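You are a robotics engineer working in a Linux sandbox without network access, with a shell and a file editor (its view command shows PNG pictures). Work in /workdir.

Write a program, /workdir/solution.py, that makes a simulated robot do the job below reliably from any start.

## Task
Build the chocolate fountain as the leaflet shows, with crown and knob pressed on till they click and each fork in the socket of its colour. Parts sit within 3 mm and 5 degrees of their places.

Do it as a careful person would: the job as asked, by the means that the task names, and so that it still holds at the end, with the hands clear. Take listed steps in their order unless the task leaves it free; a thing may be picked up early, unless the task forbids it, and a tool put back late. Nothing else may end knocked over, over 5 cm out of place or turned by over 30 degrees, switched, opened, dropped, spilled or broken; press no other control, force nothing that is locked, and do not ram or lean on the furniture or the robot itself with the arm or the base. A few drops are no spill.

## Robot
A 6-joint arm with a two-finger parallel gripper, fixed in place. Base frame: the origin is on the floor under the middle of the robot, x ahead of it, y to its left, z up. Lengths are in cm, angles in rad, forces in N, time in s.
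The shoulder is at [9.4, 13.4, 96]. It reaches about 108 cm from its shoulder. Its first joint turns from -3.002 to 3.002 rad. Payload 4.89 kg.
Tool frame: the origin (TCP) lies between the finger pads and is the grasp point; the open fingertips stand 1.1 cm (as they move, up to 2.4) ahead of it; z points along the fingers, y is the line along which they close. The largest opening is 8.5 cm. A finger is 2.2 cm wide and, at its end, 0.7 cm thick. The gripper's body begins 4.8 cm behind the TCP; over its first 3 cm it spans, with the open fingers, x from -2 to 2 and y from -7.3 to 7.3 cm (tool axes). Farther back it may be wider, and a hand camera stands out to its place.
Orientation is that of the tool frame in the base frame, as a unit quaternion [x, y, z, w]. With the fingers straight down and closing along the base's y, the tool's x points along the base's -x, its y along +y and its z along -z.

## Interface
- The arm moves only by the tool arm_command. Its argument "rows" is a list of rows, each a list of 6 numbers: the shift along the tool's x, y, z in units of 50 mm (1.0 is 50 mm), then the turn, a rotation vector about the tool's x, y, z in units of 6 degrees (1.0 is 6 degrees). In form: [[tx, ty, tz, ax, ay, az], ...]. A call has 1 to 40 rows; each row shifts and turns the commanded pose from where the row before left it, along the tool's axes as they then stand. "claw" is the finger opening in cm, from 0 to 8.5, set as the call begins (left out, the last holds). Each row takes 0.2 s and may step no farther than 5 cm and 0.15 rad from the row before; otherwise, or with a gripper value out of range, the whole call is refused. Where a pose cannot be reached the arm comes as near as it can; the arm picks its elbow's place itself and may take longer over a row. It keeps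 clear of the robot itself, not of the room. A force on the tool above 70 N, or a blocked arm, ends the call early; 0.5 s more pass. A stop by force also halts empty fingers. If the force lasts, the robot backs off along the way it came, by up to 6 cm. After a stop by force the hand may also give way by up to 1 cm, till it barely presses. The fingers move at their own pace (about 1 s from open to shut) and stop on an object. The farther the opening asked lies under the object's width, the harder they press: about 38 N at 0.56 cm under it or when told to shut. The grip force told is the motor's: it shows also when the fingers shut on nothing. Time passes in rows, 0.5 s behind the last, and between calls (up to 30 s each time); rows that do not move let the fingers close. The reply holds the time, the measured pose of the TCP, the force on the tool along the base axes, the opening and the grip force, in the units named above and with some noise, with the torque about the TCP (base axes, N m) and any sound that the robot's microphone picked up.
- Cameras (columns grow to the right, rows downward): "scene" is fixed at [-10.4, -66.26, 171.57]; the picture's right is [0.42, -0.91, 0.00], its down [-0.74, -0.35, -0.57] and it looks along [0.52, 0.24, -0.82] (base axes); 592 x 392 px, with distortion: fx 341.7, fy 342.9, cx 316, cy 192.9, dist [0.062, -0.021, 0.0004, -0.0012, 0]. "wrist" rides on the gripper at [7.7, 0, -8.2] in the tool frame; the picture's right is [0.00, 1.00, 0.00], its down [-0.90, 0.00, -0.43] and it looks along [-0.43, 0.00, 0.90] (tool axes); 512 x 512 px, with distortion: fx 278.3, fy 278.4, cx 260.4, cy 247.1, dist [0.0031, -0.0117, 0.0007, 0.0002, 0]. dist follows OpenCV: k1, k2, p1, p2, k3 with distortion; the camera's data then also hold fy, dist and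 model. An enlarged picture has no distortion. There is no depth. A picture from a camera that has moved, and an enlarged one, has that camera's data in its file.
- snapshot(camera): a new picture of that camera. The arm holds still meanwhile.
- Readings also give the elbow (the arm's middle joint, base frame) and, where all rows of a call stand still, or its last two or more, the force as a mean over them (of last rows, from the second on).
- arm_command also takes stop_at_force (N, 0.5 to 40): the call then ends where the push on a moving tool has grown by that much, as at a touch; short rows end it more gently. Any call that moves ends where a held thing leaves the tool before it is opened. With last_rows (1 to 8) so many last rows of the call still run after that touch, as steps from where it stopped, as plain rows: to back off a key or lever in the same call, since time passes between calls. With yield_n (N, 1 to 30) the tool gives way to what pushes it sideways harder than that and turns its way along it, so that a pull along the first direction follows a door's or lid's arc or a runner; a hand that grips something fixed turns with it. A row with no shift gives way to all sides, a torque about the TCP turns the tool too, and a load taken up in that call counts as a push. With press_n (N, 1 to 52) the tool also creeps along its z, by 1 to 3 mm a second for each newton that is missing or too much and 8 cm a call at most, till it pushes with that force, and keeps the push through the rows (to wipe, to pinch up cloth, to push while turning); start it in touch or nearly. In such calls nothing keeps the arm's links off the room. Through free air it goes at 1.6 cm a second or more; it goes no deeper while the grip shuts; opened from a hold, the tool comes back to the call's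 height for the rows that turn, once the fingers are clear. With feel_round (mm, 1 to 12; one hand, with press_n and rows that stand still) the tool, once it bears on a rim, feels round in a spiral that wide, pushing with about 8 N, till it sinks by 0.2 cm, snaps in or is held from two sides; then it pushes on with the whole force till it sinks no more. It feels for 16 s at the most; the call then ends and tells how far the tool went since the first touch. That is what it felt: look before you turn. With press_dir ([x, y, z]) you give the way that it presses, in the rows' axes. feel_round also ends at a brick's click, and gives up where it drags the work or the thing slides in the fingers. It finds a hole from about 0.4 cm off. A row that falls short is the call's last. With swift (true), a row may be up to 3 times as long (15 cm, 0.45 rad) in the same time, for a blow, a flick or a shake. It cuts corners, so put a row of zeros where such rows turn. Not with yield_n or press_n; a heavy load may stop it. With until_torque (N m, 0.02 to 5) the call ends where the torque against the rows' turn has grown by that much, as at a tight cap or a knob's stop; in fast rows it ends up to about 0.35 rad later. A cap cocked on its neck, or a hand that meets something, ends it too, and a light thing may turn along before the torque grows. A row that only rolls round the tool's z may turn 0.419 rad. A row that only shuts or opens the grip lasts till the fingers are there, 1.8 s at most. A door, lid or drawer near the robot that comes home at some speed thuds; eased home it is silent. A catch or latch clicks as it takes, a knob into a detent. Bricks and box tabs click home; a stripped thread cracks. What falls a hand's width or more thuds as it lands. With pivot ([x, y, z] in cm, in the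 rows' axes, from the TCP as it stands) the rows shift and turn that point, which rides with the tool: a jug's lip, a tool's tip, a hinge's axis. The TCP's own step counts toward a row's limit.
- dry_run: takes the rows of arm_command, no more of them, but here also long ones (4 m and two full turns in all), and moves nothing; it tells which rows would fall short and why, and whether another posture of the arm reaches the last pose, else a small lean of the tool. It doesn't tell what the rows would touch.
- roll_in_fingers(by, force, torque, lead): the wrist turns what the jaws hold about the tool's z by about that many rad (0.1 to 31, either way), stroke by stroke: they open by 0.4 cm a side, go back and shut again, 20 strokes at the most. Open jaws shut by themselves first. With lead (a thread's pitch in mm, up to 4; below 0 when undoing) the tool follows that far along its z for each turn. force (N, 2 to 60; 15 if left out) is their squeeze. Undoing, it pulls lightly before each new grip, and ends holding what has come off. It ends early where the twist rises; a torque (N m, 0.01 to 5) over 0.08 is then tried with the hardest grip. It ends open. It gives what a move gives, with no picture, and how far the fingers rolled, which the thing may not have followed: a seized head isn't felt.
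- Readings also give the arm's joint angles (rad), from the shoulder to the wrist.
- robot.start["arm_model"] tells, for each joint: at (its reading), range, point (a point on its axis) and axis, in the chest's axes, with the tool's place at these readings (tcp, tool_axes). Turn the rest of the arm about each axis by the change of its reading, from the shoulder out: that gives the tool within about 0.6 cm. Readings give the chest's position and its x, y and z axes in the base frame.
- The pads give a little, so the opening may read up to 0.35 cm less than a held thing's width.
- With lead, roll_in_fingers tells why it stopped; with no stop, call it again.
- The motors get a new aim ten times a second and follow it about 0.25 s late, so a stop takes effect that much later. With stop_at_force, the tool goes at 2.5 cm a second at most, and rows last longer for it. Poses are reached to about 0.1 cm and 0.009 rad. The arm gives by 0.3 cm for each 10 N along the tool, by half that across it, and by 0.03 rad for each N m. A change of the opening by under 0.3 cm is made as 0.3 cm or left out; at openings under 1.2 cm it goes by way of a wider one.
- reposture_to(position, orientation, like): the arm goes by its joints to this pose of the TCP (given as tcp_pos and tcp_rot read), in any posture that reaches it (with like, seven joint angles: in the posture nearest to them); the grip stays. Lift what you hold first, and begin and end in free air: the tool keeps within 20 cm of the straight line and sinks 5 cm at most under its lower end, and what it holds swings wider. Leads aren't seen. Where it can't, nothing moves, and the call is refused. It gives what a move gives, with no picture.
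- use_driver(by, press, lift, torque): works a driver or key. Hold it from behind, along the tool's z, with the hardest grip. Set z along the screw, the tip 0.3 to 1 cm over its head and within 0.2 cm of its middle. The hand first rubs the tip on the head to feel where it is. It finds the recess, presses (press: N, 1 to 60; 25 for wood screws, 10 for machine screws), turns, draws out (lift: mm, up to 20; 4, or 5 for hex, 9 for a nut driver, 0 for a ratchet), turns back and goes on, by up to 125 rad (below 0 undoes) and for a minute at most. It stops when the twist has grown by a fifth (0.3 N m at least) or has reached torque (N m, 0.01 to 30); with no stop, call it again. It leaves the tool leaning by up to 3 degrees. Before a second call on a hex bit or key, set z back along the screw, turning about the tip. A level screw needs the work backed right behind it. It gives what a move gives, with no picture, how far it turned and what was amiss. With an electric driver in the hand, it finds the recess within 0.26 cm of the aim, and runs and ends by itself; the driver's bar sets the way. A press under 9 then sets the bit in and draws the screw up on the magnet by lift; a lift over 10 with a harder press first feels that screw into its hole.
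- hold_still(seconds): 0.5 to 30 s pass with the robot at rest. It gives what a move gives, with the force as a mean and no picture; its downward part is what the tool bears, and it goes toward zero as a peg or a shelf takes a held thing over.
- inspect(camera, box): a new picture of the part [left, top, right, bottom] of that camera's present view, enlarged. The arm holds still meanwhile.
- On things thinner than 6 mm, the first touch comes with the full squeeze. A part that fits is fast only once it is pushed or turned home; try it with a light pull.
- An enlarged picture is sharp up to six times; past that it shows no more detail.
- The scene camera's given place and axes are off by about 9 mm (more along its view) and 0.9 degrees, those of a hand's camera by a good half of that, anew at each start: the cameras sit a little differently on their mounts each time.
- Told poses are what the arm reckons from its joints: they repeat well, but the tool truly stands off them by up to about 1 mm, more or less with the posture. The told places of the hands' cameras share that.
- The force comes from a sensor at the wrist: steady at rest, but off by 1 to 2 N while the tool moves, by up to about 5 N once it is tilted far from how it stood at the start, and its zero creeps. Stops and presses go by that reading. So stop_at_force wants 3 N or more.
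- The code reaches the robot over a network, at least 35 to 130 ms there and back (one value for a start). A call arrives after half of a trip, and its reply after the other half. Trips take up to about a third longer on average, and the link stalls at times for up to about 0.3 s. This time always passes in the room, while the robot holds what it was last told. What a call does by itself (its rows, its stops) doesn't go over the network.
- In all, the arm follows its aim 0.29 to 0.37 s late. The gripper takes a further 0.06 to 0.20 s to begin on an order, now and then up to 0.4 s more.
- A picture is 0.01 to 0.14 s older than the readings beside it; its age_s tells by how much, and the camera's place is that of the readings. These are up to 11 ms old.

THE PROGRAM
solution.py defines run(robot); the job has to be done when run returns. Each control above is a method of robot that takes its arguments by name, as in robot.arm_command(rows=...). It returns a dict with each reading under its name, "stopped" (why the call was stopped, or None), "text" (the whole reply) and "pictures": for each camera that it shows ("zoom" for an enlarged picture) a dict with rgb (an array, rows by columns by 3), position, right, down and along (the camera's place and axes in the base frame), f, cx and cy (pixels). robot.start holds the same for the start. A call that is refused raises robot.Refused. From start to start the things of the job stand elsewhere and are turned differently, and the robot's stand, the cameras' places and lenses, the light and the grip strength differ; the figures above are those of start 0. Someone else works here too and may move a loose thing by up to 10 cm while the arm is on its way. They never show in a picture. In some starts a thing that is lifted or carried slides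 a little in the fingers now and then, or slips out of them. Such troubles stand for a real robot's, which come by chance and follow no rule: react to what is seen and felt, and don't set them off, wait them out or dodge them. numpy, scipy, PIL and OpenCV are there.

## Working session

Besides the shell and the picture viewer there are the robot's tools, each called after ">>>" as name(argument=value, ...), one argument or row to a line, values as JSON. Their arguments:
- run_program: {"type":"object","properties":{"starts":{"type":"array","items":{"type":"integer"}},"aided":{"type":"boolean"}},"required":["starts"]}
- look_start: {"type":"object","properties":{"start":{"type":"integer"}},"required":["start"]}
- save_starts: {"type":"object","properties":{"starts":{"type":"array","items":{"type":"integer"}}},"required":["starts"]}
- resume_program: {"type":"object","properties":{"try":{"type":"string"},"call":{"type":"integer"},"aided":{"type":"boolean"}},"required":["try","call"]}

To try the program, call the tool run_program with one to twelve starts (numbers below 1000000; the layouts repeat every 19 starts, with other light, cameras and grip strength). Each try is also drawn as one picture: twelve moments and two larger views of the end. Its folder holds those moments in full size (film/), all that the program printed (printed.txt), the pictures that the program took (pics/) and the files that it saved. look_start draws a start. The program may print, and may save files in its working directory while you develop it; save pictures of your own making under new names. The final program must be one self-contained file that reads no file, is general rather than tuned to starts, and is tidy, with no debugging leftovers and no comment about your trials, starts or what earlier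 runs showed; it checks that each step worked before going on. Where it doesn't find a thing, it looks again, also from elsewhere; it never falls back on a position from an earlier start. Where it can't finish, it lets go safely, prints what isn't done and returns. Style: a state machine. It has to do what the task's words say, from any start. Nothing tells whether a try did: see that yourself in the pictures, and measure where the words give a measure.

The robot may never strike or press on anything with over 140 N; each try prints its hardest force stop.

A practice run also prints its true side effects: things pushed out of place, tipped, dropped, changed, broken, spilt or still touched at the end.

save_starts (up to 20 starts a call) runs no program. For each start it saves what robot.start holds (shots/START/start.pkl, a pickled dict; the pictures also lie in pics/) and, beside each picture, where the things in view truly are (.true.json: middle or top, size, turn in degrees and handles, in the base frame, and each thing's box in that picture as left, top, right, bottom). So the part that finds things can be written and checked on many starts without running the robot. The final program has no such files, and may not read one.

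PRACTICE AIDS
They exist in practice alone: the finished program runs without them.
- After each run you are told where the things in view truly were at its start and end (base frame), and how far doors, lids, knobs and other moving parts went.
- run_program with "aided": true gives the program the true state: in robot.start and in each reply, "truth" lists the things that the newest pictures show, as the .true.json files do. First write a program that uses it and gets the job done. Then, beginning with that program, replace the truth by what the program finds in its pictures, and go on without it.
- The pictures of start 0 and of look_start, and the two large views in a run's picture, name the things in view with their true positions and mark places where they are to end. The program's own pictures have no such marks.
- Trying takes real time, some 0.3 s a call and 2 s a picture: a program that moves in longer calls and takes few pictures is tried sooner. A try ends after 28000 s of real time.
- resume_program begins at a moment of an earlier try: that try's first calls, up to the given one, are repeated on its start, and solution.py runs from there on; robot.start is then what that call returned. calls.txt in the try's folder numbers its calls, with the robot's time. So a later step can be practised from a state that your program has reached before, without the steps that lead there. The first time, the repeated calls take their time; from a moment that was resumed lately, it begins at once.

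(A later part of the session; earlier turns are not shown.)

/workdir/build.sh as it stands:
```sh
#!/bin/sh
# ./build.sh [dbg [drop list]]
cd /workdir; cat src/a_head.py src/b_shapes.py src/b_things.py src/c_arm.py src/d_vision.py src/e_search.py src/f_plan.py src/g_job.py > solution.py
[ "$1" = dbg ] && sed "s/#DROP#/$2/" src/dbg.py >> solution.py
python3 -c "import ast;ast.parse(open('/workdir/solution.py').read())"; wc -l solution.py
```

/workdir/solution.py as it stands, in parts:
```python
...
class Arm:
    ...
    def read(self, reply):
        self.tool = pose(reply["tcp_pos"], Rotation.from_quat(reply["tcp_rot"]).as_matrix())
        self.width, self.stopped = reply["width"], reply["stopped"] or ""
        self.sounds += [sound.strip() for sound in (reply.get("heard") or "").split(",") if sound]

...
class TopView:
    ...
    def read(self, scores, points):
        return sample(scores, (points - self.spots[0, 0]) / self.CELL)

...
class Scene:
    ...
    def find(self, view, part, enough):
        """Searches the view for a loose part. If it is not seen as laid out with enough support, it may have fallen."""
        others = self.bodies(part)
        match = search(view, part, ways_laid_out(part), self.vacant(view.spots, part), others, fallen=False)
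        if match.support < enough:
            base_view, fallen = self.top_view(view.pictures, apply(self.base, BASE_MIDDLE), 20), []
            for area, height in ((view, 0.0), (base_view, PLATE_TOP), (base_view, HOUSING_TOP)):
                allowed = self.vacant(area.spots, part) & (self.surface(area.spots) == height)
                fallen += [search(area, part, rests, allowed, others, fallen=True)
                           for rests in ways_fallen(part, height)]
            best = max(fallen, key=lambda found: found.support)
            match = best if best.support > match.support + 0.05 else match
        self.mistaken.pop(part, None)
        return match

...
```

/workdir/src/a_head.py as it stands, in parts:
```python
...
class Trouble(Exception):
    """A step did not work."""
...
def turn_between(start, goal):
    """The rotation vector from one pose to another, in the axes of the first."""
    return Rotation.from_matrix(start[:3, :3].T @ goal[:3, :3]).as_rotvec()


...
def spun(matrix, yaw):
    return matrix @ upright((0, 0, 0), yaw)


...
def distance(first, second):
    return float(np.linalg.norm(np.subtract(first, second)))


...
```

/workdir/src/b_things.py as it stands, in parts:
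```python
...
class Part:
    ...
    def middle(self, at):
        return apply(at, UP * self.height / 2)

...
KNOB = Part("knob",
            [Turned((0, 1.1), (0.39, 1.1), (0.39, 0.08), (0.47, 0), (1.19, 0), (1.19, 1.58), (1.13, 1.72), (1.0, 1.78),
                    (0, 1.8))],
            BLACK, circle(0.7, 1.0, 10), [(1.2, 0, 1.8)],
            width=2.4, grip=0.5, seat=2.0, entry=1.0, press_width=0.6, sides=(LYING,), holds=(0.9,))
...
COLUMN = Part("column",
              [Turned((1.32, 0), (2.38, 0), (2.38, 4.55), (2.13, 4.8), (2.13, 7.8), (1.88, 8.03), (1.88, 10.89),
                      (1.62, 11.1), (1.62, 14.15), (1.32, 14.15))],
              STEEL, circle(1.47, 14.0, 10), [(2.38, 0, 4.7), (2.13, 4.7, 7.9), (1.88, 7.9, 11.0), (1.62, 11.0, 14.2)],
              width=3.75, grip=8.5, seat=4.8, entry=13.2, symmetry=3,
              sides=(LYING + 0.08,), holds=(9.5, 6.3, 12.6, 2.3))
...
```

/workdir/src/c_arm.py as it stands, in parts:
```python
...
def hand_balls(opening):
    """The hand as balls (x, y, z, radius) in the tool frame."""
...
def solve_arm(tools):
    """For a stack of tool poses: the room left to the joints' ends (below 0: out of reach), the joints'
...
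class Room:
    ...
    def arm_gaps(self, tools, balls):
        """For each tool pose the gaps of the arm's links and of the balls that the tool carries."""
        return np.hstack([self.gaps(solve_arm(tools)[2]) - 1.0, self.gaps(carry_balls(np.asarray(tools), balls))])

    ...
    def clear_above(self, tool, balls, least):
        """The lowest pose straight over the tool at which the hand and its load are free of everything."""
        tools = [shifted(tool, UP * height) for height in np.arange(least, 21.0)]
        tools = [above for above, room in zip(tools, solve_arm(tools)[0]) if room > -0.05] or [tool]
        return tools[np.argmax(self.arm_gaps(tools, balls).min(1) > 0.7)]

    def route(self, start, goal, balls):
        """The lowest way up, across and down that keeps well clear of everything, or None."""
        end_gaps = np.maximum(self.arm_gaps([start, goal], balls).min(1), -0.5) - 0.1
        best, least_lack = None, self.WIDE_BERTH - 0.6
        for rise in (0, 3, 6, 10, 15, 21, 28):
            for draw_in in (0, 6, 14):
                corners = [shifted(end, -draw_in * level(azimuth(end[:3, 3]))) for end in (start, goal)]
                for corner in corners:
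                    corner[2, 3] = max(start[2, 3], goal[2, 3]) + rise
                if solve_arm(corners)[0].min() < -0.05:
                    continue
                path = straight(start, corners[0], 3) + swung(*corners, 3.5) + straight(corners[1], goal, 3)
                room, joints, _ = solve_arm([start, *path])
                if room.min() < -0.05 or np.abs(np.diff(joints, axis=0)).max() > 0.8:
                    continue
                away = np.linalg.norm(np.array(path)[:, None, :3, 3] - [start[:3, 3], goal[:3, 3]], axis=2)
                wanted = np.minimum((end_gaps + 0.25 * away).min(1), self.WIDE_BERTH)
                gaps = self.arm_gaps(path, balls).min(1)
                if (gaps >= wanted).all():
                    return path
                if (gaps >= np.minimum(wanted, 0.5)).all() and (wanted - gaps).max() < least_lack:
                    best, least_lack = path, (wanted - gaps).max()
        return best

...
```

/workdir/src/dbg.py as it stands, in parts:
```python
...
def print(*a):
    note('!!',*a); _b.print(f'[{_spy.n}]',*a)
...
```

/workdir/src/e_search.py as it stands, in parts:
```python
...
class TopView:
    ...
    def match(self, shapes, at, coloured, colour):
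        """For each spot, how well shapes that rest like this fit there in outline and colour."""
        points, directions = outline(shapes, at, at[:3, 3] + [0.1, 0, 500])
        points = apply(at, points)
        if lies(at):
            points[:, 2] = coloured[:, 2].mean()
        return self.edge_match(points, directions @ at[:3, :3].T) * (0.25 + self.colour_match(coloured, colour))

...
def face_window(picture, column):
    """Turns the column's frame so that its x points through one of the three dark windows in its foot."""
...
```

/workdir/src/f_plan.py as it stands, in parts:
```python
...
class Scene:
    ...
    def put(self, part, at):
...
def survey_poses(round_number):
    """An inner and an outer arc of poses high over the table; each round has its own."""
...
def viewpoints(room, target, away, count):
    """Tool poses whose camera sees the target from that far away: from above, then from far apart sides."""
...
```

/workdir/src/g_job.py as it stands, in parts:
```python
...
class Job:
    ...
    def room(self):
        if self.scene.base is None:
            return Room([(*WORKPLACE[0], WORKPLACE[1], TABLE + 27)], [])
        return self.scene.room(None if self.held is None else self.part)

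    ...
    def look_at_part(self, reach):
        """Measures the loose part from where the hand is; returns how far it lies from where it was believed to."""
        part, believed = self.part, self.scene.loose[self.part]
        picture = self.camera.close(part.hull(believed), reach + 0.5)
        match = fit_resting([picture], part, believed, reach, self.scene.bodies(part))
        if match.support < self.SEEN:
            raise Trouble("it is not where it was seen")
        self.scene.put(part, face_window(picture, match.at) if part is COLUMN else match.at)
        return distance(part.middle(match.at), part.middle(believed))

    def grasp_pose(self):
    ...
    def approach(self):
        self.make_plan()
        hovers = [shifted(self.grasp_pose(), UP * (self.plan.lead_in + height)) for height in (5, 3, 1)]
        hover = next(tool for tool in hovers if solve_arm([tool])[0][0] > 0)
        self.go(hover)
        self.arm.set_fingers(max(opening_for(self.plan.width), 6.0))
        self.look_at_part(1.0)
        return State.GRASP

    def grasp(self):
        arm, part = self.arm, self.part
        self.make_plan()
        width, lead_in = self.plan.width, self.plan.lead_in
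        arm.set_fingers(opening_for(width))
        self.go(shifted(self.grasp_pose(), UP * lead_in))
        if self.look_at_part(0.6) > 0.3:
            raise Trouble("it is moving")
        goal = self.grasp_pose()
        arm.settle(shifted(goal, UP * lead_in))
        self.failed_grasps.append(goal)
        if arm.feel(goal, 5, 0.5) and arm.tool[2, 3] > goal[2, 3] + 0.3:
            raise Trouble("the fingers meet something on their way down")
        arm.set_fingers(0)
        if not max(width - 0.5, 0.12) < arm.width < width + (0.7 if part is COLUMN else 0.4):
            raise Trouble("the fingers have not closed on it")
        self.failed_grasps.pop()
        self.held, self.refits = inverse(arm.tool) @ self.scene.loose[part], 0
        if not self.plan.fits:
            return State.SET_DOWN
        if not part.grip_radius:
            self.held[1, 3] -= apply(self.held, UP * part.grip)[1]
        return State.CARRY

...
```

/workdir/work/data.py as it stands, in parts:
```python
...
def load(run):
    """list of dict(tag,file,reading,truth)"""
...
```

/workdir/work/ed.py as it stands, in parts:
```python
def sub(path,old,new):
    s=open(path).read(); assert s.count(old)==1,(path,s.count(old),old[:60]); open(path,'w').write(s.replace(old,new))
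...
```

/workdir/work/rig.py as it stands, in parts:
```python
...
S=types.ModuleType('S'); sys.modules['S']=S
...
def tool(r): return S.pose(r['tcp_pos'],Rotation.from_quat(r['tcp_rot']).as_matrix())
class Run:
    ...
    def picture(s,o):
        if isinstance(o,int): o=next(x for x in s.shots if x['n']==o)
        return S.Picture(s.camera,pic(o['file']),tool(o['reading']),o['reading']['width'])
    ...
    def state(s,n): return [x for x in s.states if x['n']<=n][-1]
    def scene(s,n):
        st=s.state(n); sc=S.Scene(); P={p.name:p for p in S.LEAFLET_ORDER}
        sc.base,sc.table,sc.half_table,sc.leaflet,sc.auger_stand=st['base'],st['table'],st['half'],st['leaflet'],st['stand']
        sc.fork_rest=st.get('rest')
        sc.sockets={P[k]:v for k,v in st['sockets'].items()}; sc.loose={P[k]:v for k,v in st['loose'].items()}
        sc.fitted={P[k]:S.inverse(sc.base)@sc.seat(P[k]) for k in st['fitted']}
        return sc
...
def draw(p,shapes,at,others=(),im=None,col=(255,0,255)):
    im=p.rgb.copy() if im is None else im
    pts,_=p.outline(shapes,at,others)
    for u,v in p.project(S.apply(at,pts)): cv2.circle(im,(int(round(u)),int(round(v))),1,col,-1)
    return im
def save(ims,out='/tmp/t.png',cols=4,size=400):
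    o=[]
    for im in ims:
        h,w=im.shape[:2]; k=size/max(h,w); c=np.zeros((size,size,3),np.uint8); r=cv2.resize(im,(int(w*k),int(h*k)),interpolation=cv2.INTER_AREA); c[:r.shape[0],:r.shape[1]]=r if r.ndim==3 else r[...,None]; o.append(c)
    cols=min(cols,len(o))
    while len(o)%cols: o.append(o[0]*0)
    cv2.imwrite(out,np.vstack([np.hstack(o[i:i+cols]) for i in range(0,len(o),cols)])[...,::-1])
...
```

```bash
cd /workdir && cat src/d_vision.py src/b_things.py
```

```text
# ---------------------------------------------------------------- pictures

def nudges(steps):
    """Poses for rows of three shifts and a rotation vector."""
    steps = np.atleast_2d(steps)
    matrices = np.tile(np.eye(4), (len(steps), 1, 1))
    matrices[:, :3, :3], matrices[:, :3, 3] = turn(steps[:, 3:]), steps[:, :3]
    return matrices


def sample(image, pixels):
    pixels = pixels.astype(np.float32)
    return cv2.remap(image, pixels[..., 0], pixels[..., 1], cv2.INTER_LINEAR)


def doubled(vectors):
    """Vectors at twice their angle, so that opposite ones become alike."""
    x, y = vectors[..., 0], vectors[..., 1]
    return np.stack([x * x - y * y, 2 * x * y], -1)


def edge_field(shades, faint=0.12):
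    """The doubled direction of the gradient: of length 1 on a clear edge and near 0 elsewhere."""
    dx, dy = (cv2.Sobel(shades, cv2.CV_32F, *order) / 8 for order in ((1, 0), (0, 1)))
    xx, yy, xy = (cv2.transform(product, np.ones((1, 3))) for product in (dx * dx, dy * dy, dx * dy))
    return np.dstack([xx - yy, 2 * xy]) / (xx + yy + faint ** 2)[..., None]


def likeness(tone, colour):
    """From 0 to 1: how well a tone agrees with a colour in any light."""
    shade, bright, spread = np.float32(colour)
    offset, way = (tone - shade) / spread, (bright - shade) / spread
    offset -= np.clip(offset @ way / (way @ way), 0, 1)[..., None] * way
    return np.exp(-0.5 * np.einsum("...k,...k", offset, offset))


def hand_blocks(opening):
    """What the hand's camera sees of the hand, in the tool frame."""
    tip, half = tip_reach(opening), opening / 2
    pad = [(1.15, half + out, tip - back) for out in (0.1, 0.8) for back in (0, 3.9)] + [(0.8, half + 1.5, tip - 0.9)]
    links = [(1.4, half + 0.3, tip - 3.2), (1.4, half + 2.6, tip - 2.9), (2.0, half / 3 + 5.6, -5.6),
             (2.0, half / 3 + 4.5, -8.5), (2.0, 1.2, -7.0)]
    palm = [(2.2, 0, -4.9), (2.2, 3.5, -4.9), (3.8, 0, -7.5), (3.8, 3.8, -7.5)]
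    return [Block(np.vstack([np.array(corners) * [x, side, 1] for x in (-1, 1)]))
            for corners in (pad, links, palm) for side in (-1, 1)]


class Camera:
    """The hand's camera. Its mount starts as the robot tells it and is corrected by calibration. Its colour
    cast is read off the grey hand."""

    HAND_GREY = (0.05, -0.09)

    def __init__(self, robot, arm):
        self.robot, self.arm = robot, arm
        self.lens = robot.start["pictures"]["wrist"]
        axes = np.column_stack([self.lens[axis] for axis in ("right", "down", "along")])
        self.mount, self.cast = inverse(arm.tool) @ pose(self.lens["position"], axes), np.zeros(3, np.float32)
        first = Picture(self, self.lens, arm.tool, arm.width)
        hand = np.argwhere(first.free[::4, ::4] == 0)[None, :, ::-1] * 4
        self.cast[:2] = np.median(first.tones(hand)[0, :, :2], 0) - self.HAND_GREY

    def wide(self):
        data = self.robot.snapshot(camera="wrist")["pictures"]["wrist"]
        return Picture(self, data, self.arm.tool, self.arm.width)

    def close(self, points, margin):
        """An enlarged picture of the points and that much round them."""
        seen = apply(inverse(self.arm.tool @ self.mount), points)
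        scale = self.lens["f"] / np.maximum(seen[:, 2:], 3)
        pixels = seen[:, :2] * scale + [self.lens["cx"], self.lens["cy"]]
        last = min(self.lens["rgb"].shape[:2]) - 1
        low, high = np.clip([(pixels - margin * scale).min(0), (pixels + margin * scale).max(0)], 0, last)
        size = max(last / 5, (high - low).max())
        low = np.clip((low + high - size) / 2, 0, last - size)
        data = self.robot.inspect(camera="wrist", box=[int(end) for end in (*low, *(low + size))])["pictures"]["zoom"]
        return Picture(self, data, self.arm.tool, self.arm.width)


class Picture:
    def __init__(self, camera, data, tool, opening):
        self.camera, self.tool, self.hand = camera, tool, hand_blocks(opening)
        self.lens = np.array([[data["f"], 0, data["cx"]], [0, data.get("fy", data["f"]), data["cy"]], [0, 0, 1]])
        self.rgb = cv2.undistort(np.ascontiguousarray(data["rgb"]), self.lens, np.array(data.get("dist", [0.0] * 5)))
        self.shades = cv2.GaussianBlur(np.sqrt(self.rgb.astype(np.float32) + 4), (0, 0), 0.9)
        self.edges = edge_field(self.shades)

    @property
    def frame(self):
        return self.tool @ self.camera.mount

    @property
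    def eye(self):
        return self.frame[:3, 3]

    def project(self, points, frame=None):
        matrix = (self.lens @ inverse(self.frame if frame is None else frame)[:3]).astype(points.dtype)
        seen = apply(matrix, points)
        return seen[..., :2] / np.maximum(seen[..., 2:], 0.5)

    def scale(self, points):
        """Pixels to the cm at these points."""
        return self.lens[0, 0] / np.maximum((points - self.eye) @ self.frame[:3, 2], 3)

    def tones(self, pixels):
        """Red and blue against green, and the brightness, all as logarithms."""
        red, green, blue = np.moveaxis(np.log(sample(self.rgb, pixels) + np.float32(8)), -1, 0)
        return np.stack([red - green, blue - green, (red + green + blue) / 3], -1) - self.camera.cast

    def without(self, mask, corners):
        pixels = self.project(corners).round().astype(np.int32)
        return cv2.fillConvexPoly(mask.copy(), cv2.convexHull(pixels), 0)

    @cached_property
    def free(self):
        """1 where neither the hand nor the picture's border is in the way."""
        mask = np.pad(np.ones(np.subtract(self.rgb.shape[:2], 2), np.uint8), 1)
        for block in self.hand:
            mask = self.without(mask, apply(self.tool, block.corners))
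        return cv2.erode(mask, np.ones((9, 9)))

    def shows(self, point):
        return bool(sample(self.free, self.project(point)[None, None])[0, 0])

    def outline(self, shapes, at, others):
        """The edge points that should show, in the shapes' frame, and the edges' normals in the picture."""
        points, directions = outline(shapes, at, self.eye, [(self.hand, self.tool), *others])
        pixels = self.project(apply(at, points))
        along = self.project(apply(at, points + 0.01 * directions)) - pixels
        shown = ((pixels > 4) & (pixels < np.array(self.rgb.shape[1::-1]) - 5)).all(1)
        return points[shown], unit(along[shown, ::-1] * [1, -1])

    def nearest_edges(self, pixels, normals, reach):
        """How far along each normal the best edge lies, and how clear it is (0 to 1)."""
        offsets = np.arange(-math.ceil(reach) - 1.5, math.ceil(reach) + 1.6, 0.5)
        probes = pixels[:, None] + offsets[:, None] * normals[:, None]
        shades = sample(self.shades, probes)
        slope = np.linalg.norm(shades[:, 2:] - shades[:, :-2], axis=2)
        clear = (sample(self.edges, probes[:, 2:-2]) * doubled(normals)[:, None]).sum(2)
        left, middle, right = slope[:, :-2], slope[:, 1:-1], slope[:, 2:]
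        peaks = (middle > left) & (middle >= right) & (np.abs(offsets[2:-2]) <= reach)
        merit = peaks * np.maximum(clear, 0) * middle ** 0.3 * np.exp(-(offsets[2:-2] / reach) ** 2)
        best = np.arange(len(pixels)), merit.argmax(1)
        fine = 0.25 * (left - right)[best] / np.minimum((left - 2 * middle + right)[best], -1e-6)
        return offsets[2:-2][best[1]] + np.clip(fine, -0.25, 0.25), np.maximum(clear * peaks, 0)[best]


def colour_share(pictures, points, colour):
    """How well the pictures show that colour at the points."""
    shares = []
    for picture in pictures:
        pixels = picture.project(points)[None]
        shares += likeness(picture.tones(pixels), colour)[sample(picture.free, pixels) > 0].tolist()
    return np.mean(shares) if shares else 0.0


@dataclass
class Match:
    at: np.ndarray
    support: float  # the share of its outline that lies on edges of the pictures
    points: int     # how much outline there was to see


def refine(pictures, shapes, guess, frame, slack, others=()):
    """Draws the shapes' outline onto the pictures' edges. slack is how far the guess may be off: three
    shifts and three turns in the axes of frame."""
    loose, change = np.flatnonzero(slack), np.zeros(6)
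    prior = np.array(slack, float)[loose] ** -2
    for reach in (0.25, 0.15, 0.1, 0.07, None):
        at, *trials = frame @ nudges([change, *(change + 1e-4 * np.eye(6)[loose])]) @ inverse(frame) @ guess
        rows = []
        for picture in pictures:
            points, normals = picture.outline(shapes, at, others)
            if len(points) < 8:
                continue
            pixels, scale = picture.project(apply(at, points)), picture.scale(apply(at, points)).mean()
            offsets, clear = picture.nearest_edges(pixels, normals, max(1.5, (reach or 0.06) * scale))
            slopes = [((picture.project(apply(trial, points)) - pixels) * normals).sum(1) / 1e-4 for trial in trials]
            rows.append(np.column_stack([clear, np.column_stack([offsets, *slopes]) / max(0.5, 0.03 * scale)]))
        if not rows:
            return Match(guess, 0.0, 0)
        table = np.vstack(rows)
        clear, offsets, slopes = table[:, 0], table[:, 1], table[:, 2:]
        if reach is None:
            return Match(at, float((clear > 0.5).sum() / max(len(clear), 40)), len(clear))
        step = np.zeros(len(loose))
        for softness in (16, 6, 2, 1):
            weights = 0.1 * clear ** 2 / (1 + (offsets - slopes @ step) ** 2 / softness)
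            step = np.linalg.solve(slopes.T * weights @ slopes + np.diag(prior),
                                   slopes.T * weights @ offsets - prior * change[loose])
        change[loose] += step


def locate(pictures, shapes, guess, frame, ranges, slack, others=(), tries=4):
    """Tries the shapes at a grid of poses round the guess and refines the best few. ranges maps an axis
    (0 to 2 shifts, 3 to 5 turns, in the axes of frame) to the values to try."""
    grid = np.meshgrid(*ranges.values(), indexing="ij")
    steps = np.zeros((grid[0].size, 6))
    steps[:, list(ranges)] = np.stack(grid, -1).reshape(len(steps), -1)
    trials = frame @ nudges(steps) @ inverse(frame) @ guess
    scores = np.zeros(len(trials))
    for picture in pictures:
        points, normals = picture.outline(shapes, guess, others)
        if len(points) < 8:
            continue
        points, normals = (values[::1 + len(points) // 300] for values in (points, normals))
        blur = max(0.6, 0.06 * picture.scale(apply(guess, points)).mean())
        edges = cv2.GaussianBlur(picture.edges, (0, 0), blur)
        for first in range(0, len(trials), 300):
            some = trials[first:first + 300]
            pixels = picture.project(points @ some[:, :3, :3].transpose(0, 2, 1) + some[:, None, :3, 3])
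            scores[first:first + 300] += (sample(edges, pixels) * doubled(normals)).sum((1, 2))
    peaks = np.flatnonzero(scores == maximum_filter(scores.reshape(grid[0].shape), 3).ravel())
    matches = [refine(pictures, shapes, trials[k], frame, slack, others)
               for k in peaks[np.argsort(-scores[peaks])[:tries]]]
    most = max(match.points for match in matches)
    return max(matches, key=lambda match: match.support * math.sqrt(match.points / max(most, 1)))


# ---------------------------------------------------------------- the fountain

# A colour is its tone in the shade, its tone in bright light and their spread (see Picture.tones).
STEEL = (0.06, -0.12, 4.5), (0.06, -0.12, 5.1), (0.09, 0.10, 0.8)
WHITE = (0.03, -0.10, 5.2), (0.03, -0.10, 5.5), (0.07, 0.10, 0.38)
SHADED_WHITE = (0.06, -0.12, 4.9), (0.0, -0.04, 5.4), (0.08, 0.10, 0.55)
BLACK = (0.05, -0.06, 3.5), (0.05, -0.06, 4.0), (0.10, 0.12, 0.58)
GOLD = (0.31, -0.98, 4.0), (0.24, -0.80, 4.6), (0.14, 0.25, 0.8)
COLOURS = {"blue": ((-0.60, 0.60, 4.1), (-0.19, 0.33, 5.0), (0.18, 0.20, 0.8)),
           "green": ((-0.75, -0.72, 4.0), (-0.28, -0.32, 4.9), (0.18, 0.17, 0.8)),
           "yellow": ((0.26, -1.65, 4.4), (0.03, -0.72, 5.3), (0.11, 0.24, 0.55)),
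           "red": ((1.45, -0.20, 3.8), (0.72, -0.05, 4.9), (0.21, 0.17, 0.7))}

# The base's frame lies on the table under the hub, with x towards the knob's pin.
SOCKETS = [(6.4, 8.8), (10.0, 5.2), (10.0, -5.2), (6.4, -8.8)]
PIN = (10.6, 0.0)
PLATE_TOP, HOUSING_TOP = 2.0, 4.5
HOUSING = [Turned((0, 2.05), (6.95, 2.05), (6.95, 3.95), (6.8, 4.25), (6.5, 4.4), (5.8, 4.4), (5.8, 4.45), (0, 4.45)),
           Turned((0, 4.47), (1.26, 4.47), (1.26, 6.77), (1.06, 7.0), (0.57, 7.0), (0.42, 6.8), (0.42, 5.2), (0, 5.2))]
BASE = HOUSING + [Turned((0.45, 2), (0.93, 2), (0.93, 6.0), (0.61, 6.0), (0.45, 5.85), spot=spot) for spot in SOCKETS]
BASE_MIDDLE = (2.7, 0.0, 4.0)
FORK_REST_SIZE = np.array([9.0, 16.0, 1.9])
AUGER_STAND = Turned((0.5, 0), (2.8, 0), (2.8, 1.8), (0.5, 1.8))


def base_drums(base):
    drums = [(BASE_MIDDLE[:2], 11.0, PLATE_TOP), ((0, 0), 7.0, HOUSING_TOP), ((0, 0), 1.25, 7.0), (PIN, 0.3, 3.0)]
    drums += [(spot, radius, top) for spot in SOCKETS for radius, top in ((2.7, PLATE_TOP), (0.95, 6.0))]
    return [(*apply(base, [*spot, 0])[:2], radius, TABLE + top) for spot, radius, top in drums]


@dataclass(eq=False)
class Part:
    """Heights are those in the part's own frame, except seat."""
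    name: str
    shapes: list
    colour: tuple
    core: np.ndarray          # points inside it that show its colour when it stands
    bulk: list                # (radius, bottom, top)
    width: float              # between the fingers
    grip: float               # the height at which it is taken
    seat: float               # the height of its foot over the table in the finished fountain
    entry: float              # how far over its seat it begins to slide on
    grip_radius: float = 0.0  # for a part that is taken by its wall
    let_go: float = 0.0       # how far over its seat the hand has to let it slide on by itself
    press_width: float = 0.0  # for a part that clicks: the opening at which the fingertips bear on its top
    symmetry: int = 0         # for a part that is not round: how often it repeats in a full turn
    sides: tuple = ()         # the slants at which it can lie on its side
    holds: tuple = ()         # the heights at which it can be taken when it lies, best first

    @property
    def height(self):
        return self.bulk[-1][2]

    @property
    def radius(self):
        return max(radius for radius, _, _ in self.bulk)

    @property
    def may_stand(self):
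        return self.bulk[0][0] > 1

    @property
    def may_overturn(self):
        return self.height < 3

    @cached_property
    def balls(self):
        balls = []
        for radius, bottom, top in self.bulk:
            size = min(radius, (top - bottom) / 2)
            for z in np.linspace(bottom + size, top - size, math.ceil((top - bottom) / size) - 1):
                ring = circle(radius - size, z, 10) if radius > 1.3 * size else [UP * z]
                balls += [(*centre, size) for centre in ring]
        return np.array(balls)

    def width_at(self, height):
        return next(2 * radius for radius, _, top in self.bulk if height < top)

    def middle(self, at):
        return apply(at, UP * self.height / 2)

    def centred(self, middle, rotation):
        return pose(middle, rotation) @ pose(-UP * self.height / 2)

    def set_down(self, spot, rotation):
        """Its pose with its middle over the spot and its lowest point at the spot's height."""
        at = self.centred(spot, rotation)
        return shifted(at, UP * (spot[2] - self.hull(at)[:, 2].min()))

    def coloured(self, at):
        """Points that show its colour. The flanks of a lying part mirror the table, so these keep to its axis."""
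        return apply(at, np.outer(np.linspace(0.36, 0.96, 12) * self.height, UP) if lies(at) else self.core)

    def hull(self, at):
        return apply(at, np.vstack([circle(radius, z, 12) for radius, *ends in self.bulk for z in ends]))

    def drums(self, at):
        if slant(at) < 0.1:
            return [(*at[:2, 3], radius, at[2, 3] + top) for radius, _, top in self.bulk]
        return [(x, y, radius, z + radius) for x, y, z, radius in carry_balls(at[None], self.balls)[0]]


def tier(size, rim, bore, seat, let_go=0.0):
    collar = bore + 0.41
    shape = Turned((bore, 1.26), (rim - 0.5, 0), (rim, 0), (rim, 0.27), (collar, 1.5), (collar, 2.5), (bore, 2.5))
    return Part(f"{size} tier", [shape], STEEL, circle(rim - 0.8, 0.5, 16), [(rim, 0, 1.5), (collar, 1.5, 2.5)],
                width=2 * collar, grip=1.65, seat=seat, entry=17.75 - seat, let_go=let_go)


def fork(colour):
    handle = Turned((0, 3.55), (0.65, 3.55), (0.65, 10.2), (0.58, 10.43), (0.42, 10.57), (0.2, 10.6), (0, 10.6))
    tines = Turned((0, 0), (0.36, 0), (0.36, 2.1), (0.13, 2.2), (0.13, 3.55), (0, 3.55), rings=False)
    return Part(f"{colour} fork", [handle, tines], COLOURS[colour], np.outer(np.arange(3.9, 10.4, 0.4), UP),
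                [(0.4, 0, 3.5), (0.65, 3.5, 10.6)],
                width=1.3, grip=7.05, seat=2.4, entry=3.6, sides=(LYING,), holds=(7.05, 8.4, 5.7, 9.5))


KNOB = Part("knob",
            [Turned((0, 1.1), (0.39, 1.1), (0.39, 0.08), (0.47, 0), (1.19, 0), (1.19, 1.58), (1.13, 1.72), (1.0, 1.78),
                    (0, 1.8))],
            BLACK, circle(0.7, 1.0, 10), [(1.2, 0, 1.8)],
            width=2.4, grip=0.5, seat=2.0, entry=1.0, press_width=0.6, sides=(LYING,), holds=(0.9,))
BASIN = Part("basin",
             [Turned((1.32, 0), (6.1, 0), (7.95, 1.65), (8.0, 3.37), (7.65, 3.37), (7.6, 1.68), (6.0, 0.28),
                     (1.32, 0.28))],
             STEEL, circle(4.0, 0.2, 16), [(8.0, 0, 3.4)], width=0.4, grip=1.85, seat=4.5, entry=2.5, grip_radius=7.82)
AUGER = Part("auger",
             [Turned((0, 0), (0.37, 0), (0.37, 1.8), (0.9, 1.8), (0.9, 2.05), (0.44, 2.05), (0.44, 12.65), (0.3, 12.8),
                     (0, 12.8)), Screw(1.11, 2.3, 12.5, 1.645, 0.25, 12.05)],
             SHADED_WHITE, np.outer([3.9, 7.4, 10.4, 12.4], UP), [(0.4, 0, 1.8), (1.1, 1.8, 12.8)],
             width=2.2, grip=7.5, seat=5.2, entry=1.8, symmetry=1, sides=(LYING,), holds=(7.5, 10.0, 5.0))
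COLUMN = Part("column",
              [Turned((1.32, 0), (2.38, 0), (2.38, 4.55), (2.13, 4.8), (2.13, 7.8), (1.88, 8.03), (1.88, 10.89),
                      (1.62, 11.1), (1.62, 14.15), (1.32, 14.15))],
              STEEL, circle(1.47, 14.0, 10), [(2.38, 0, 4.7), (2.13, 4.7, 7.9), (1.88, 7.9, 11.0), (1.62, 11.0, 14.2)],
              width=3.75, grip=8.5, seat=4.8, entry=13.2, symmetry=3,
              sides=(LYING + 0.08,), holds=(9.5, 6.3, 12.6, 2.3))
CROWN = Part("crown",
             [Turned((1.7, 0), (2.05, 0), (2.05, 0.7), (2.6, 1.3), (2.6, 2.2), (2.3, 2.2), (2.19, 1.43), (1.34, 1.1),
                     (1.34, 0.75), (1.7, 0.75))],
             GOLD, circle(2.1, 1.2, 12), [(2.6, 0, 2.2)],
             width=5.2, grip=1.0, seat=18.2, entry=0.8, press_width=4.1, sides=(LYING, LYING - 0.4), holds=(1.1,))
TIERS = [tier("large", 5.86, 2.19, 8.55, let_go=2.25), tier("medium", 4.77, 1.94, 11.75),
         tier("small", 3.73, 1.69, 14.75)]
FORKS = [fork(colour) for colour in COLOURS]
LEAFLET_ORDER = [KNOB, BASIN, AUGER, COLUMN, *TIERS, CROWN, *FORKS]
# A small part's outline can be mistaken for a piece of a large one's, so the large ones are searched first.
SEARCH_ORDER = [BASIN, *TIERS, AUGER, COLUMN, CROWN, *FORKS, KNOB]
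```

```bash
cd /workdir && cat > /tmp/a.py <<'E'
import sys; sys.path.insert(0,'work')
from rig import *
np.set_printoptions(precision=2,suppress=True,linewidth=200)
out={'auger':[],'column':[]}
for d in sorted(glob.glob('runs/02[6-9]_*')):
    if not os.path.exists(d+'/states.pkl'): continue
    st=pickle.load(open(d+'/states.pkl','rb'))
    for a,b in zip(st,st[1:]):
        if a['state']=='grasp' and a['part'] in out and b['state']=='carry':
            t=S.turn_between(a['loose'][a['part']],b['loose'][a['part']])
            out[a['part']].append(round(math.degrees(t[2])))
print(out)
R=Run('029_start127')
ims=[]
for n in (47,100):
    p=R.picture(n); st=R.state(n-1); e=p.tool@st['held']
    ims+=[p.rgb,draw(p,S.KNOB.shapes,e)]
save(ims,cols=4,size=400)
E
python /tmp/a.py
```

```text
{'auger': [5, 2, 0, 5, 3, -2, -2, 2, 11, 4, -1, 3, 5, 1, 1, 7, 3, 3, 8, 8, 9, 8, 17, 14, 6, 3, 5, 4, 2, 0, -8, 1, -2, 11, 8, -3, -3, 5, 2, 10, -2, -41, 4], 'column': [2, 0, 0, 117, 117, 3, 35, 119, 0, 0, 0, 0, 0, 117, 2, 0, 0, 0, 0, 0, 0, 1, 0, 0, 2, 1, 0, 0, 0, 0, 119, 0, 0, 119, 1, 0, 0, 0, 0, 0, 0, 118, 1, 1, 0]}
```

View /tmp/t.png

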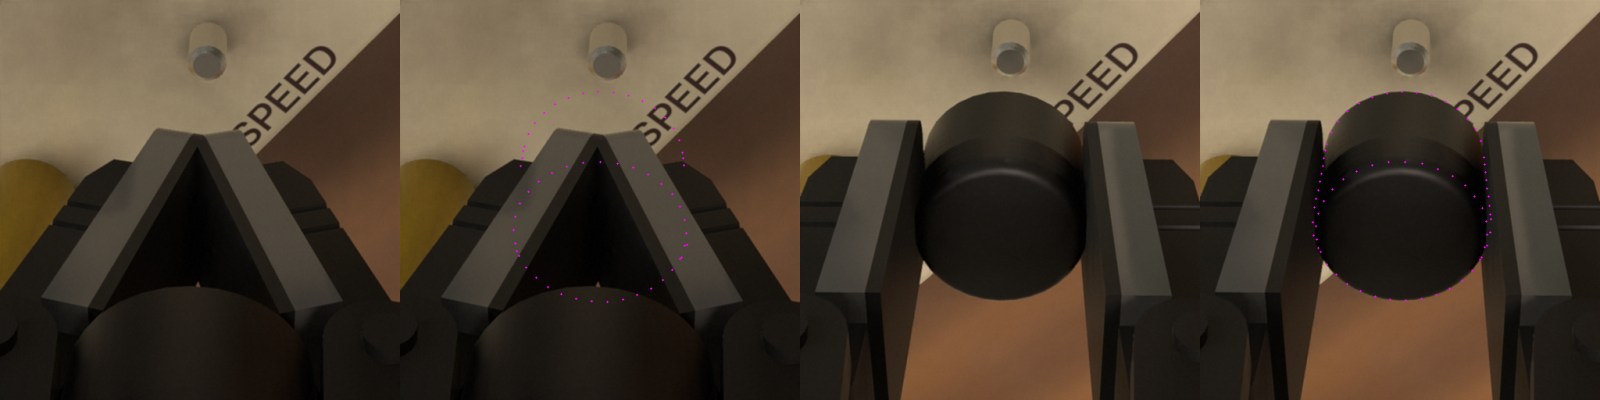

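```bash
cd /workdir && cat > /tmp/a.py <<'E'
import sys; sys.path.insert(0,'work')
from rig import *
np.set_printoptions(precision=2,suppress=True,linewidth=200)
R=Run('029_start127')
for l in R.L:
    if 37<=l['n']<=47 or 58<=l['n']<=63 or 92<=l['n']<=98:
        if 'tcp_pos' in l: print(l['n'],l['call'],l['rows'],np.array(l['tcp_pos']),np.array(l['wrist_force']),l['width'],l['finger_force'],l['args'],l['stopped'],l.get('heard'))
        else: print(l['n'],l['call'])
ims=[R.picture(n).rgb for n in (35,39,46,47)]
save(ims,cols=4,size=400)
E
python /tmp/a.py
```

```text
37 arm_command 2 [ 72.25 -17.35  84.02] [-0.5  0.3  0.8] 3.92 0.0 {'claw': 3.9} None None
38 arm_command 5 [ 72.17 -17.41  78.94] [-0.3  0.4  1. ] 3.92 0.1 {} None None
39 inspect
40 arm_command 2 [ 72.27 -17.38  79.06] [0.3 0.5 0.7] 3.92 0.1 {} None None
41 arm_command 2 [ 72.15 -17.36  79.05] [-0.4  0.1  0.6] 3.92 0.0 {} None None
42 arm_command 5 [ 72.15 -17.39  76.93] [-0.5  0.2  0.3] 3.92 0.1 {'stop_at_force': 5} None None
43 arm_command 2 [ 72.15 -17.39  76.95] [-0.3  0.   0.6] 2.36 31.4 {'claw': 0.0} None None
44 arm_command 6 [ 72.12 -17.36  82.45] [-0.1 -0.2 -0.5] 2.36 31.3 {} None None
45 arm_command 22 [ 42.04 -57.18  82.98] [-0.3  0.3  0.2] 2.12 22.7 {} None None
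46 snapshot
47 inspect
58 hold_still 0 [ 42.03 -57.19  82.97] [-0.3 -0.9  0.5] 2.09 22.9 {'seconds': 1.5} None None
59 arm_command 4 [ 42.05 -57.18  85.98] [-0.3 -0.1  0.5] 2.09 23.1 {} None None
60 arm_command 22 [ 72.21 -17.44  79.83] [-0.1 -0.2  0.4] 2.09 23.0 {} None None
61 arm_command 13 [ 72.22 -17.44  76.56] [-0.6 -0.2  0.3] 2.09 23.2 {'stop_at_force': 5} None None
62 arm_command 2 [ 72.22 -17.44  76.56] [-0.4 -0.1 -0.1] 3.64 0.1 {'claw': 3.59} None None
63 arm_command 4 [ 72.23 -17.43  79.9 ] [-0.4  0.1  0. ] 3.64 0.1 {} None None
92 arm_command 5 [ 71.79 -17.88  79.03] [-0.6 -0.4  0.8] 3.92 0.0 {} None None
93 inspect
94 arm_command 2 [ 71.78 -17.89  79.02] [-0.5 -0.3  0.7] 3.92 0.1 {} None None
95 arm_command 5 [ 71.78 -17.92  76.91] [-0.2 -0.7  1.1] 3.92 0.0 {'stop_at_force': 5} None None
96 arm_command 2 [ 71.78 -17.92  76.94] [-0.5 -0.3  1.5] 2.36 31.7 {'claw': 0.0} None None
97 arm_command 6 [ 71.77 -17.91  82.45] [-1.   0.1 -0.3] 2.36 32.0 {} None None
98 arm_command 20 [ 41.99 -57.24  83.04] [-0.4 -0.4  0.5] 2.36 32.4 {} None None
```

View /tmp/t.png

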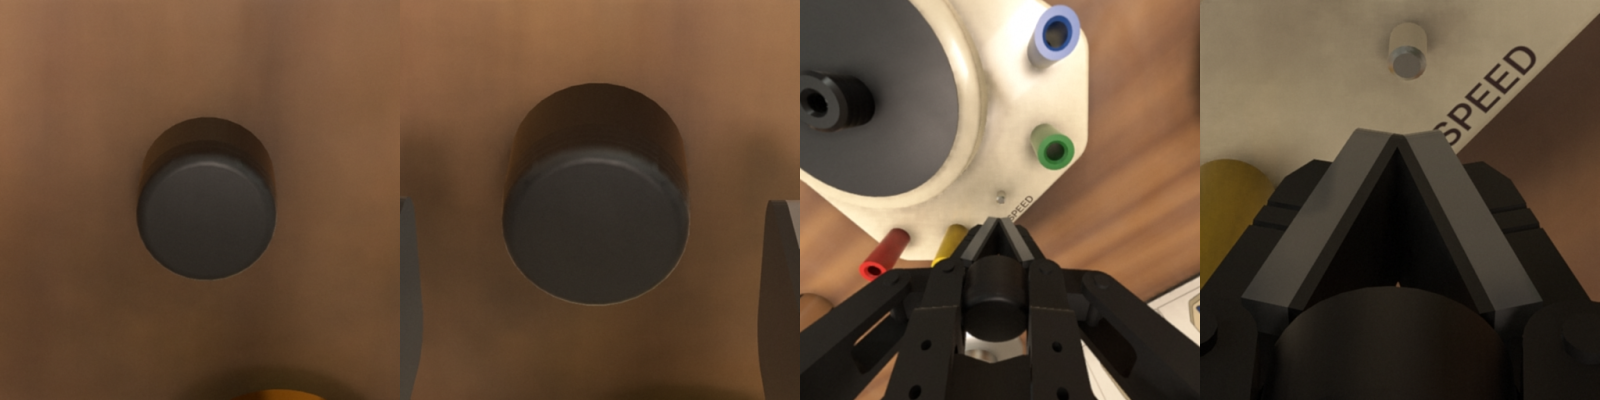

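```bash
cd /workdir && cp -r src old/src_029 && cat work/ed.py && cat > /tmp/e.py <<'E'
import sys; sys.path.insert(0,'work')
from ed import *
sub(G,'''        """Measures the loose part from where the hand is; returns how far it lies from where it was believed to."""''','''        """The loose part's pose, measured from where the hand is."""''')
sub(G,'''        self.scene.put(part, face_window(picture, match.at) if part is COLUMN else match.at)
        return distance(part.middle(match.at), part.middle(believed))
''','''        return face_window(picture, match.at) if part is COLUMN else match.at
''')
sub(G,'''        self.look_at_part(1.0)
''','''        self.scene.put(self.part, self.look_at_part(1.0))
''')
sub(G,'''        if self.look_at_part(0.6) > 0.3:
            raise Trouble("it is moving")
''','''        planned, seen = self.scene.loose[part], self.look_at_part(0.6)
        # The planned spin about its axis is kept: another would swing the hand round the part.
        self.scene.put(part, spun(seen, turn_between(seen, planned)[2]))
        if distance(part.middle(seen), part.middle(planned)) > 0.3:
            raise Trouble("it is moving")
''')
sub(C,'''        best, least_lack = None, self.WIDE_BERTH - 0.6
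''','''        least_room = min(solve_arm([start])[0][0], 0.0) - 0.05
        best, least_lack = None, self.WIDE_BERTH - 0.6
''')
sub(C,'''                if solve_arm(corners)[0].min() < -0.05:''','''                if solve_arm(corners)[0].min() < least_room:''')
sub(C,'''                if room.min() < -0.05 or np''','''                if room.min() < least_room or np''')
E
python /tmp/e.py && cat > /tmp/a.py <<'E'
import sys; sys.path.insert(0,'work')
from rig import *
np.set_printoptions(precision=2,suppress=True,linewidth=200)
R=Run('029_start127')
l=[l for l in R.L if l['n']==221][0]; T=tool(l); sc=R.scene(221); room=sc.room()
balls=S.hand_balls(8.5)
print(room.arm_gaps([T],balls).round(1))
print(room.clear_above(T,balls,3)[:3,3])
for v in S.viewpoints(room,S.COLUMN.middle(sc.loose[S.COLUMN]),38,3)+S.survey_poses(0)[1:2]:
    p=room.route(T,v,balls); print(p and (len(p),[x[:3,3].round(1).tolist() for x in p[:4]]))
E
python /tmp/a.py; for d in runs/029_*; do echo "$d: $(cat $d/printed.txt | cut -c1-90 | tr '\n' '|' | cut -c1-400)"; done
```

```text
def sub(path,old,new):
    s=open(path).read(); assert s.count(old)==1,(path,s.count(old),old[:60]); open(path,'w').write(s.replace(old,new))
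def between(path,a,b,new):
    s=open(path).read(); assert s.count(a)==1,(a,s.count(a)); i=s.index(a); j=s.index(b,i+len(a)) if b else len(s); open(path,'w').write(s[:i]+new+s[j:])
A,B,T,C,D,E,F,G=[f'/workdir/src/{n}.py' for n in 'a_head b_shapes b_things c_arm d_vision e_search f_plan g_job'.split()]
[[ 8.3  8.4 10.1 11.3  7.  13.2 14.3 16.6 18.8 21.5  3.6  3.5  3.6  3.   2.4  3.   4.4  5.7  6.6  4.7 -0.7 -0.4 -0.4 -1.3 -0.7  0.1  0.   0.4  0.8  0.1  3.1  7.8  7.9  8.   7.4  7.6  7.8  7.9  8.2
   7.8  8.8  5.9]]
[ 14.73 -81.59  81.27]
(28, [[14.7, -81.6, 84.1], [14.7, -81.6, 87.0], [14.7, -81.6, 89.9], [14.7, -81.6, 92.8]])
(28, [[14.7, -81.6, 84.0], [14.7, -81.6, 86.7], [14.7, -81.6, 89.4], [14.7, -81.6, 92.0]])
(35, [[14.7, -81.6, 84.0], [14.7, -81.6, 86.7], [14.7, -81.6, 89.4], [14.7, -81.6, 92.0]])
(40, [[14.7, -81.1, 84.1], [14.6, -80.6, 86.9], [14.6, -80.1, 89.7], [14.5, -79.6, 92.5]])
runs/029_start121: [219] crown, carry: it slipped out of the fingers|[283] crown, examine: it is not where it was seen|[451] The fountain is built.|
runs/029_start124: [346] The fountain is built.|
runs/029_start125: [349] The fountain is built.|
runs/029_start126: [168] medium tier, grasp: it is not where it was seen|[378] The fountain is built.|
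runs/029_start127: [47] knob, align: it can't be made out in the fingers|[52] knob, align: it can't be made out in the fingers|[57] knob, align: it can't be made out in the fingers|[180] column, carry: it slipped out of the fingers|[217] column, grasp: the arm was stopped on its way (stopped in row 12: the force on the t|[221] column, search: there is no place to look from|[223] column, search: there is no place to 
runs/029_start128: [39] knob, grasp: it is not where it was seen|[385] The fountain is built.|
runs/029_start129: [192] small tier, grasp: it is not where it was seen|[375] The fountain is built.|
runs/029_start130: [348] The fountain is built.|
runs/029_start131: [347] The fountain is built.|
runs/029_start132: [193] small tier, grasp: it is not where it was seen|[376] The fountain is built.|
runs/029_start133: [343] The fountain is built.|
runs/029_start134: [71] basin, grasp: it is not where it was seen|[230] small tier, carry: it slipped out of the fingers|[268] small tier, carry: it slipped out of the fingers|[454] The fountain is built.|
```

```bash
cd /workdir && awk '/CARRY CROWN/{f=1} f' runs/029_start121/log.txt | cut -c1-170 | head -70
```

```text
[218 362s] CARRY CROWN cpu 37
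[219 364s]     stop stopped in row 6: the held thing left the tool; the commande [75.67, 4.61, 82.61] [0.9, 0.2, 0.0] 3.84 
[219 364s] !! crown, carry: it slipped out of the fingers
[219 364s] RECOVER CROWN cpu 37
[222 369s] SEARCH CROWN cpu 37
[232 383s]    search crown 0.69 726 [80.14, 12.06, 75.1] 0.0 
[232 383s]    search fallen crown 0.41 612 [78.14, 11.47, 77.15] 75.1 
[232 383s]    search fallen crown 0.48 751 [80.55, 11.45, 76.23] 55.4 
[232 383s]    search fallen crown 0.69 693 [80.29, 12.24, 74.63] 21.1 
[232 383s]    search fallen crown 0.85 801 [80.14, 12.02, 75.16] 179.1 
[232 383s]    search fallen crown 0.0 0 
[232 383s]    search fallen crown 0.0 0 
[232 383s]    search fallen crown 0.0 0 
[232 383s]    search fallen crown 0.0 0 
[232 383s]    search fallen crown 0.0 0 
[232 383s]    search fallen crown 0.0 0 
[232 383s]    search fallen crown 0.0 0 
[232 383s]    search fallen crown 0.0 0 
[232 383s] EXAMINE CROWN cpu 43
[244 402s]    examined crown 0.9 1078 [80.19, 12.08, 75.11] 179.2 
[244 402s] APPROACH CROWN cpu 64
[245 402s]    plan False 45.64 tilt 52 roll [0.74, 0.4] spin 120
[248 428s]    look crown 0.91 284 [80.14, 12.15, 75.11] 179.2 
[248 428s] GRASP CROWN cpu 65
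[249 428s]    plan False 45.64 tilt 52 roll [0.74, 0.4] spin 120
[252 432s]    look crown 0.95 274 [80.15, 12.13, 75.11] 179.2 
[255 437s] SET_DOWN CROWN cpu 66
[261 453s]    let go at slant 72.22
[261 453s] SEARCH CROWN cpu 66
[271 468s]    search crown 0.48 696 [79.96, -3.51, 75.1] 0.0 
[271 468s]    search fallen crown 0.54 628 [79.51, -3.26, 76.34] 76.2 
[271 468s]    search fallen crown 0.66 659 [79.85, -3.47, 76.44] 65.6 
[271 468s]    search fallen crown 0.52 730 [79.8, -3.49, 75.8] 20.7 
[271 468s]    search fallen crown 0.43 815 [79.26, -3.24, 75.83] 171.3 
[271 468s]    search fallen crown 0.0 0 
[271 468s]    search fallen crown 0.71 78 [47.88, -34.25, 79.57] 64.6 
[271 468s]    search fallen crown 0.0 0 
[271 468s]    search fallen crown 0.0 0 
[271 468s]    search fallen crown 0.0 0 
[271 468s]    search fallen crown 0.0 0 
[271 468s]    search fallen crown 0.0 0 
[271 468s]    search fallen crown 0.0 0 
[271 468s] EXAMINE CROWN cpu 72
[283 490s]    examined crown 0.0 706 [47.08, -33.75, 75.1] 0.0 
[283 490s] !! crown, examine: it is not where it was seen
[283 490s] RECOVER CROWN cpu 93
[285 514s] SURVEY CROWN cpu 93
[304 538s] MAP CROWN cpu 94
[304 538s]    search crown 0.43 475 [79.92, -3.56, 75.1] 0.0 
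[304 538s]    search fallen crown 0.47 411 [49.88, -20.38, 77.14] 108.0 
[304 538s]    search fallen crown 0.6 433 [79.65, -3.58, 76.53] 68.0 
[304 538s]    search fallen crown 0.47 488 [79.68, -3.09, 74.9] 18.7 
[304 538s]    search fallen crown 0.47 569 [79.81, -3.25, 76.15] 163.3 
[304 538s]    search fallen crown 0.29 441 [40.81, -32.8, 78.36] 97.9 
[304 538s]    search fallen crown 0.26 631 [41.02, -30.75, 79.58] 65.1 
[304 538s]    search fallen crown 0.0 0 
[304 538s]    search fallen crown 0.0 0 
[304 538s]    search fallen crown 0.0 0 
[304 538s]    search fallen crown 0.0 0 
[304 538s]    search fallen crown 0.0 0 
[304 538s]    search fallen crown 0.0 0 
[304 538s]    search blue fork 0.82 270 [54.71, -19.68, 76.0] 90.0 
[304 538s]    search green fork 0.83 270 [60.8, -14.5, 76.0] 90.0 
[304 538s]    search yellow fork 0.86 269 [51.57, -22.41, 76.0] 90.0 
[304 538s]    search red fork 0.8 274 [57.75, -17.1, 76.0] 90.0 
[304 538s] CHOOSE CROWN cpu 121
[304 538s] EXAMINE CROWN cpu 121
[316 580s]    examined crown 0.85 840 [79.82, -3.47, 76.36] 67.1 
[316 580s] APPROACH CROWN cpu 143
[317 580s]    plan True 1.81 tilt 34 roll [0.32, -0.04] spin -170
```

```bash
cd /workdir && cat > /tmp/e.py <<'E'
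import sys; sys.path.insert(0,'work')
from ed import *
sub(F,'''            best = max(fallen, key=lambda found: found.support)
''','''            well_seen = max(found.points for found in fallen) / 3
            best = max(fallen, key=lambda found: found.support * min(found.points, well_seen))
''')
E
python /tmp/e.py && ./build.sh dbg && python -c "import ast;ast.parse(open('solution.py').read())"
```

```text
1894 solution.py
```

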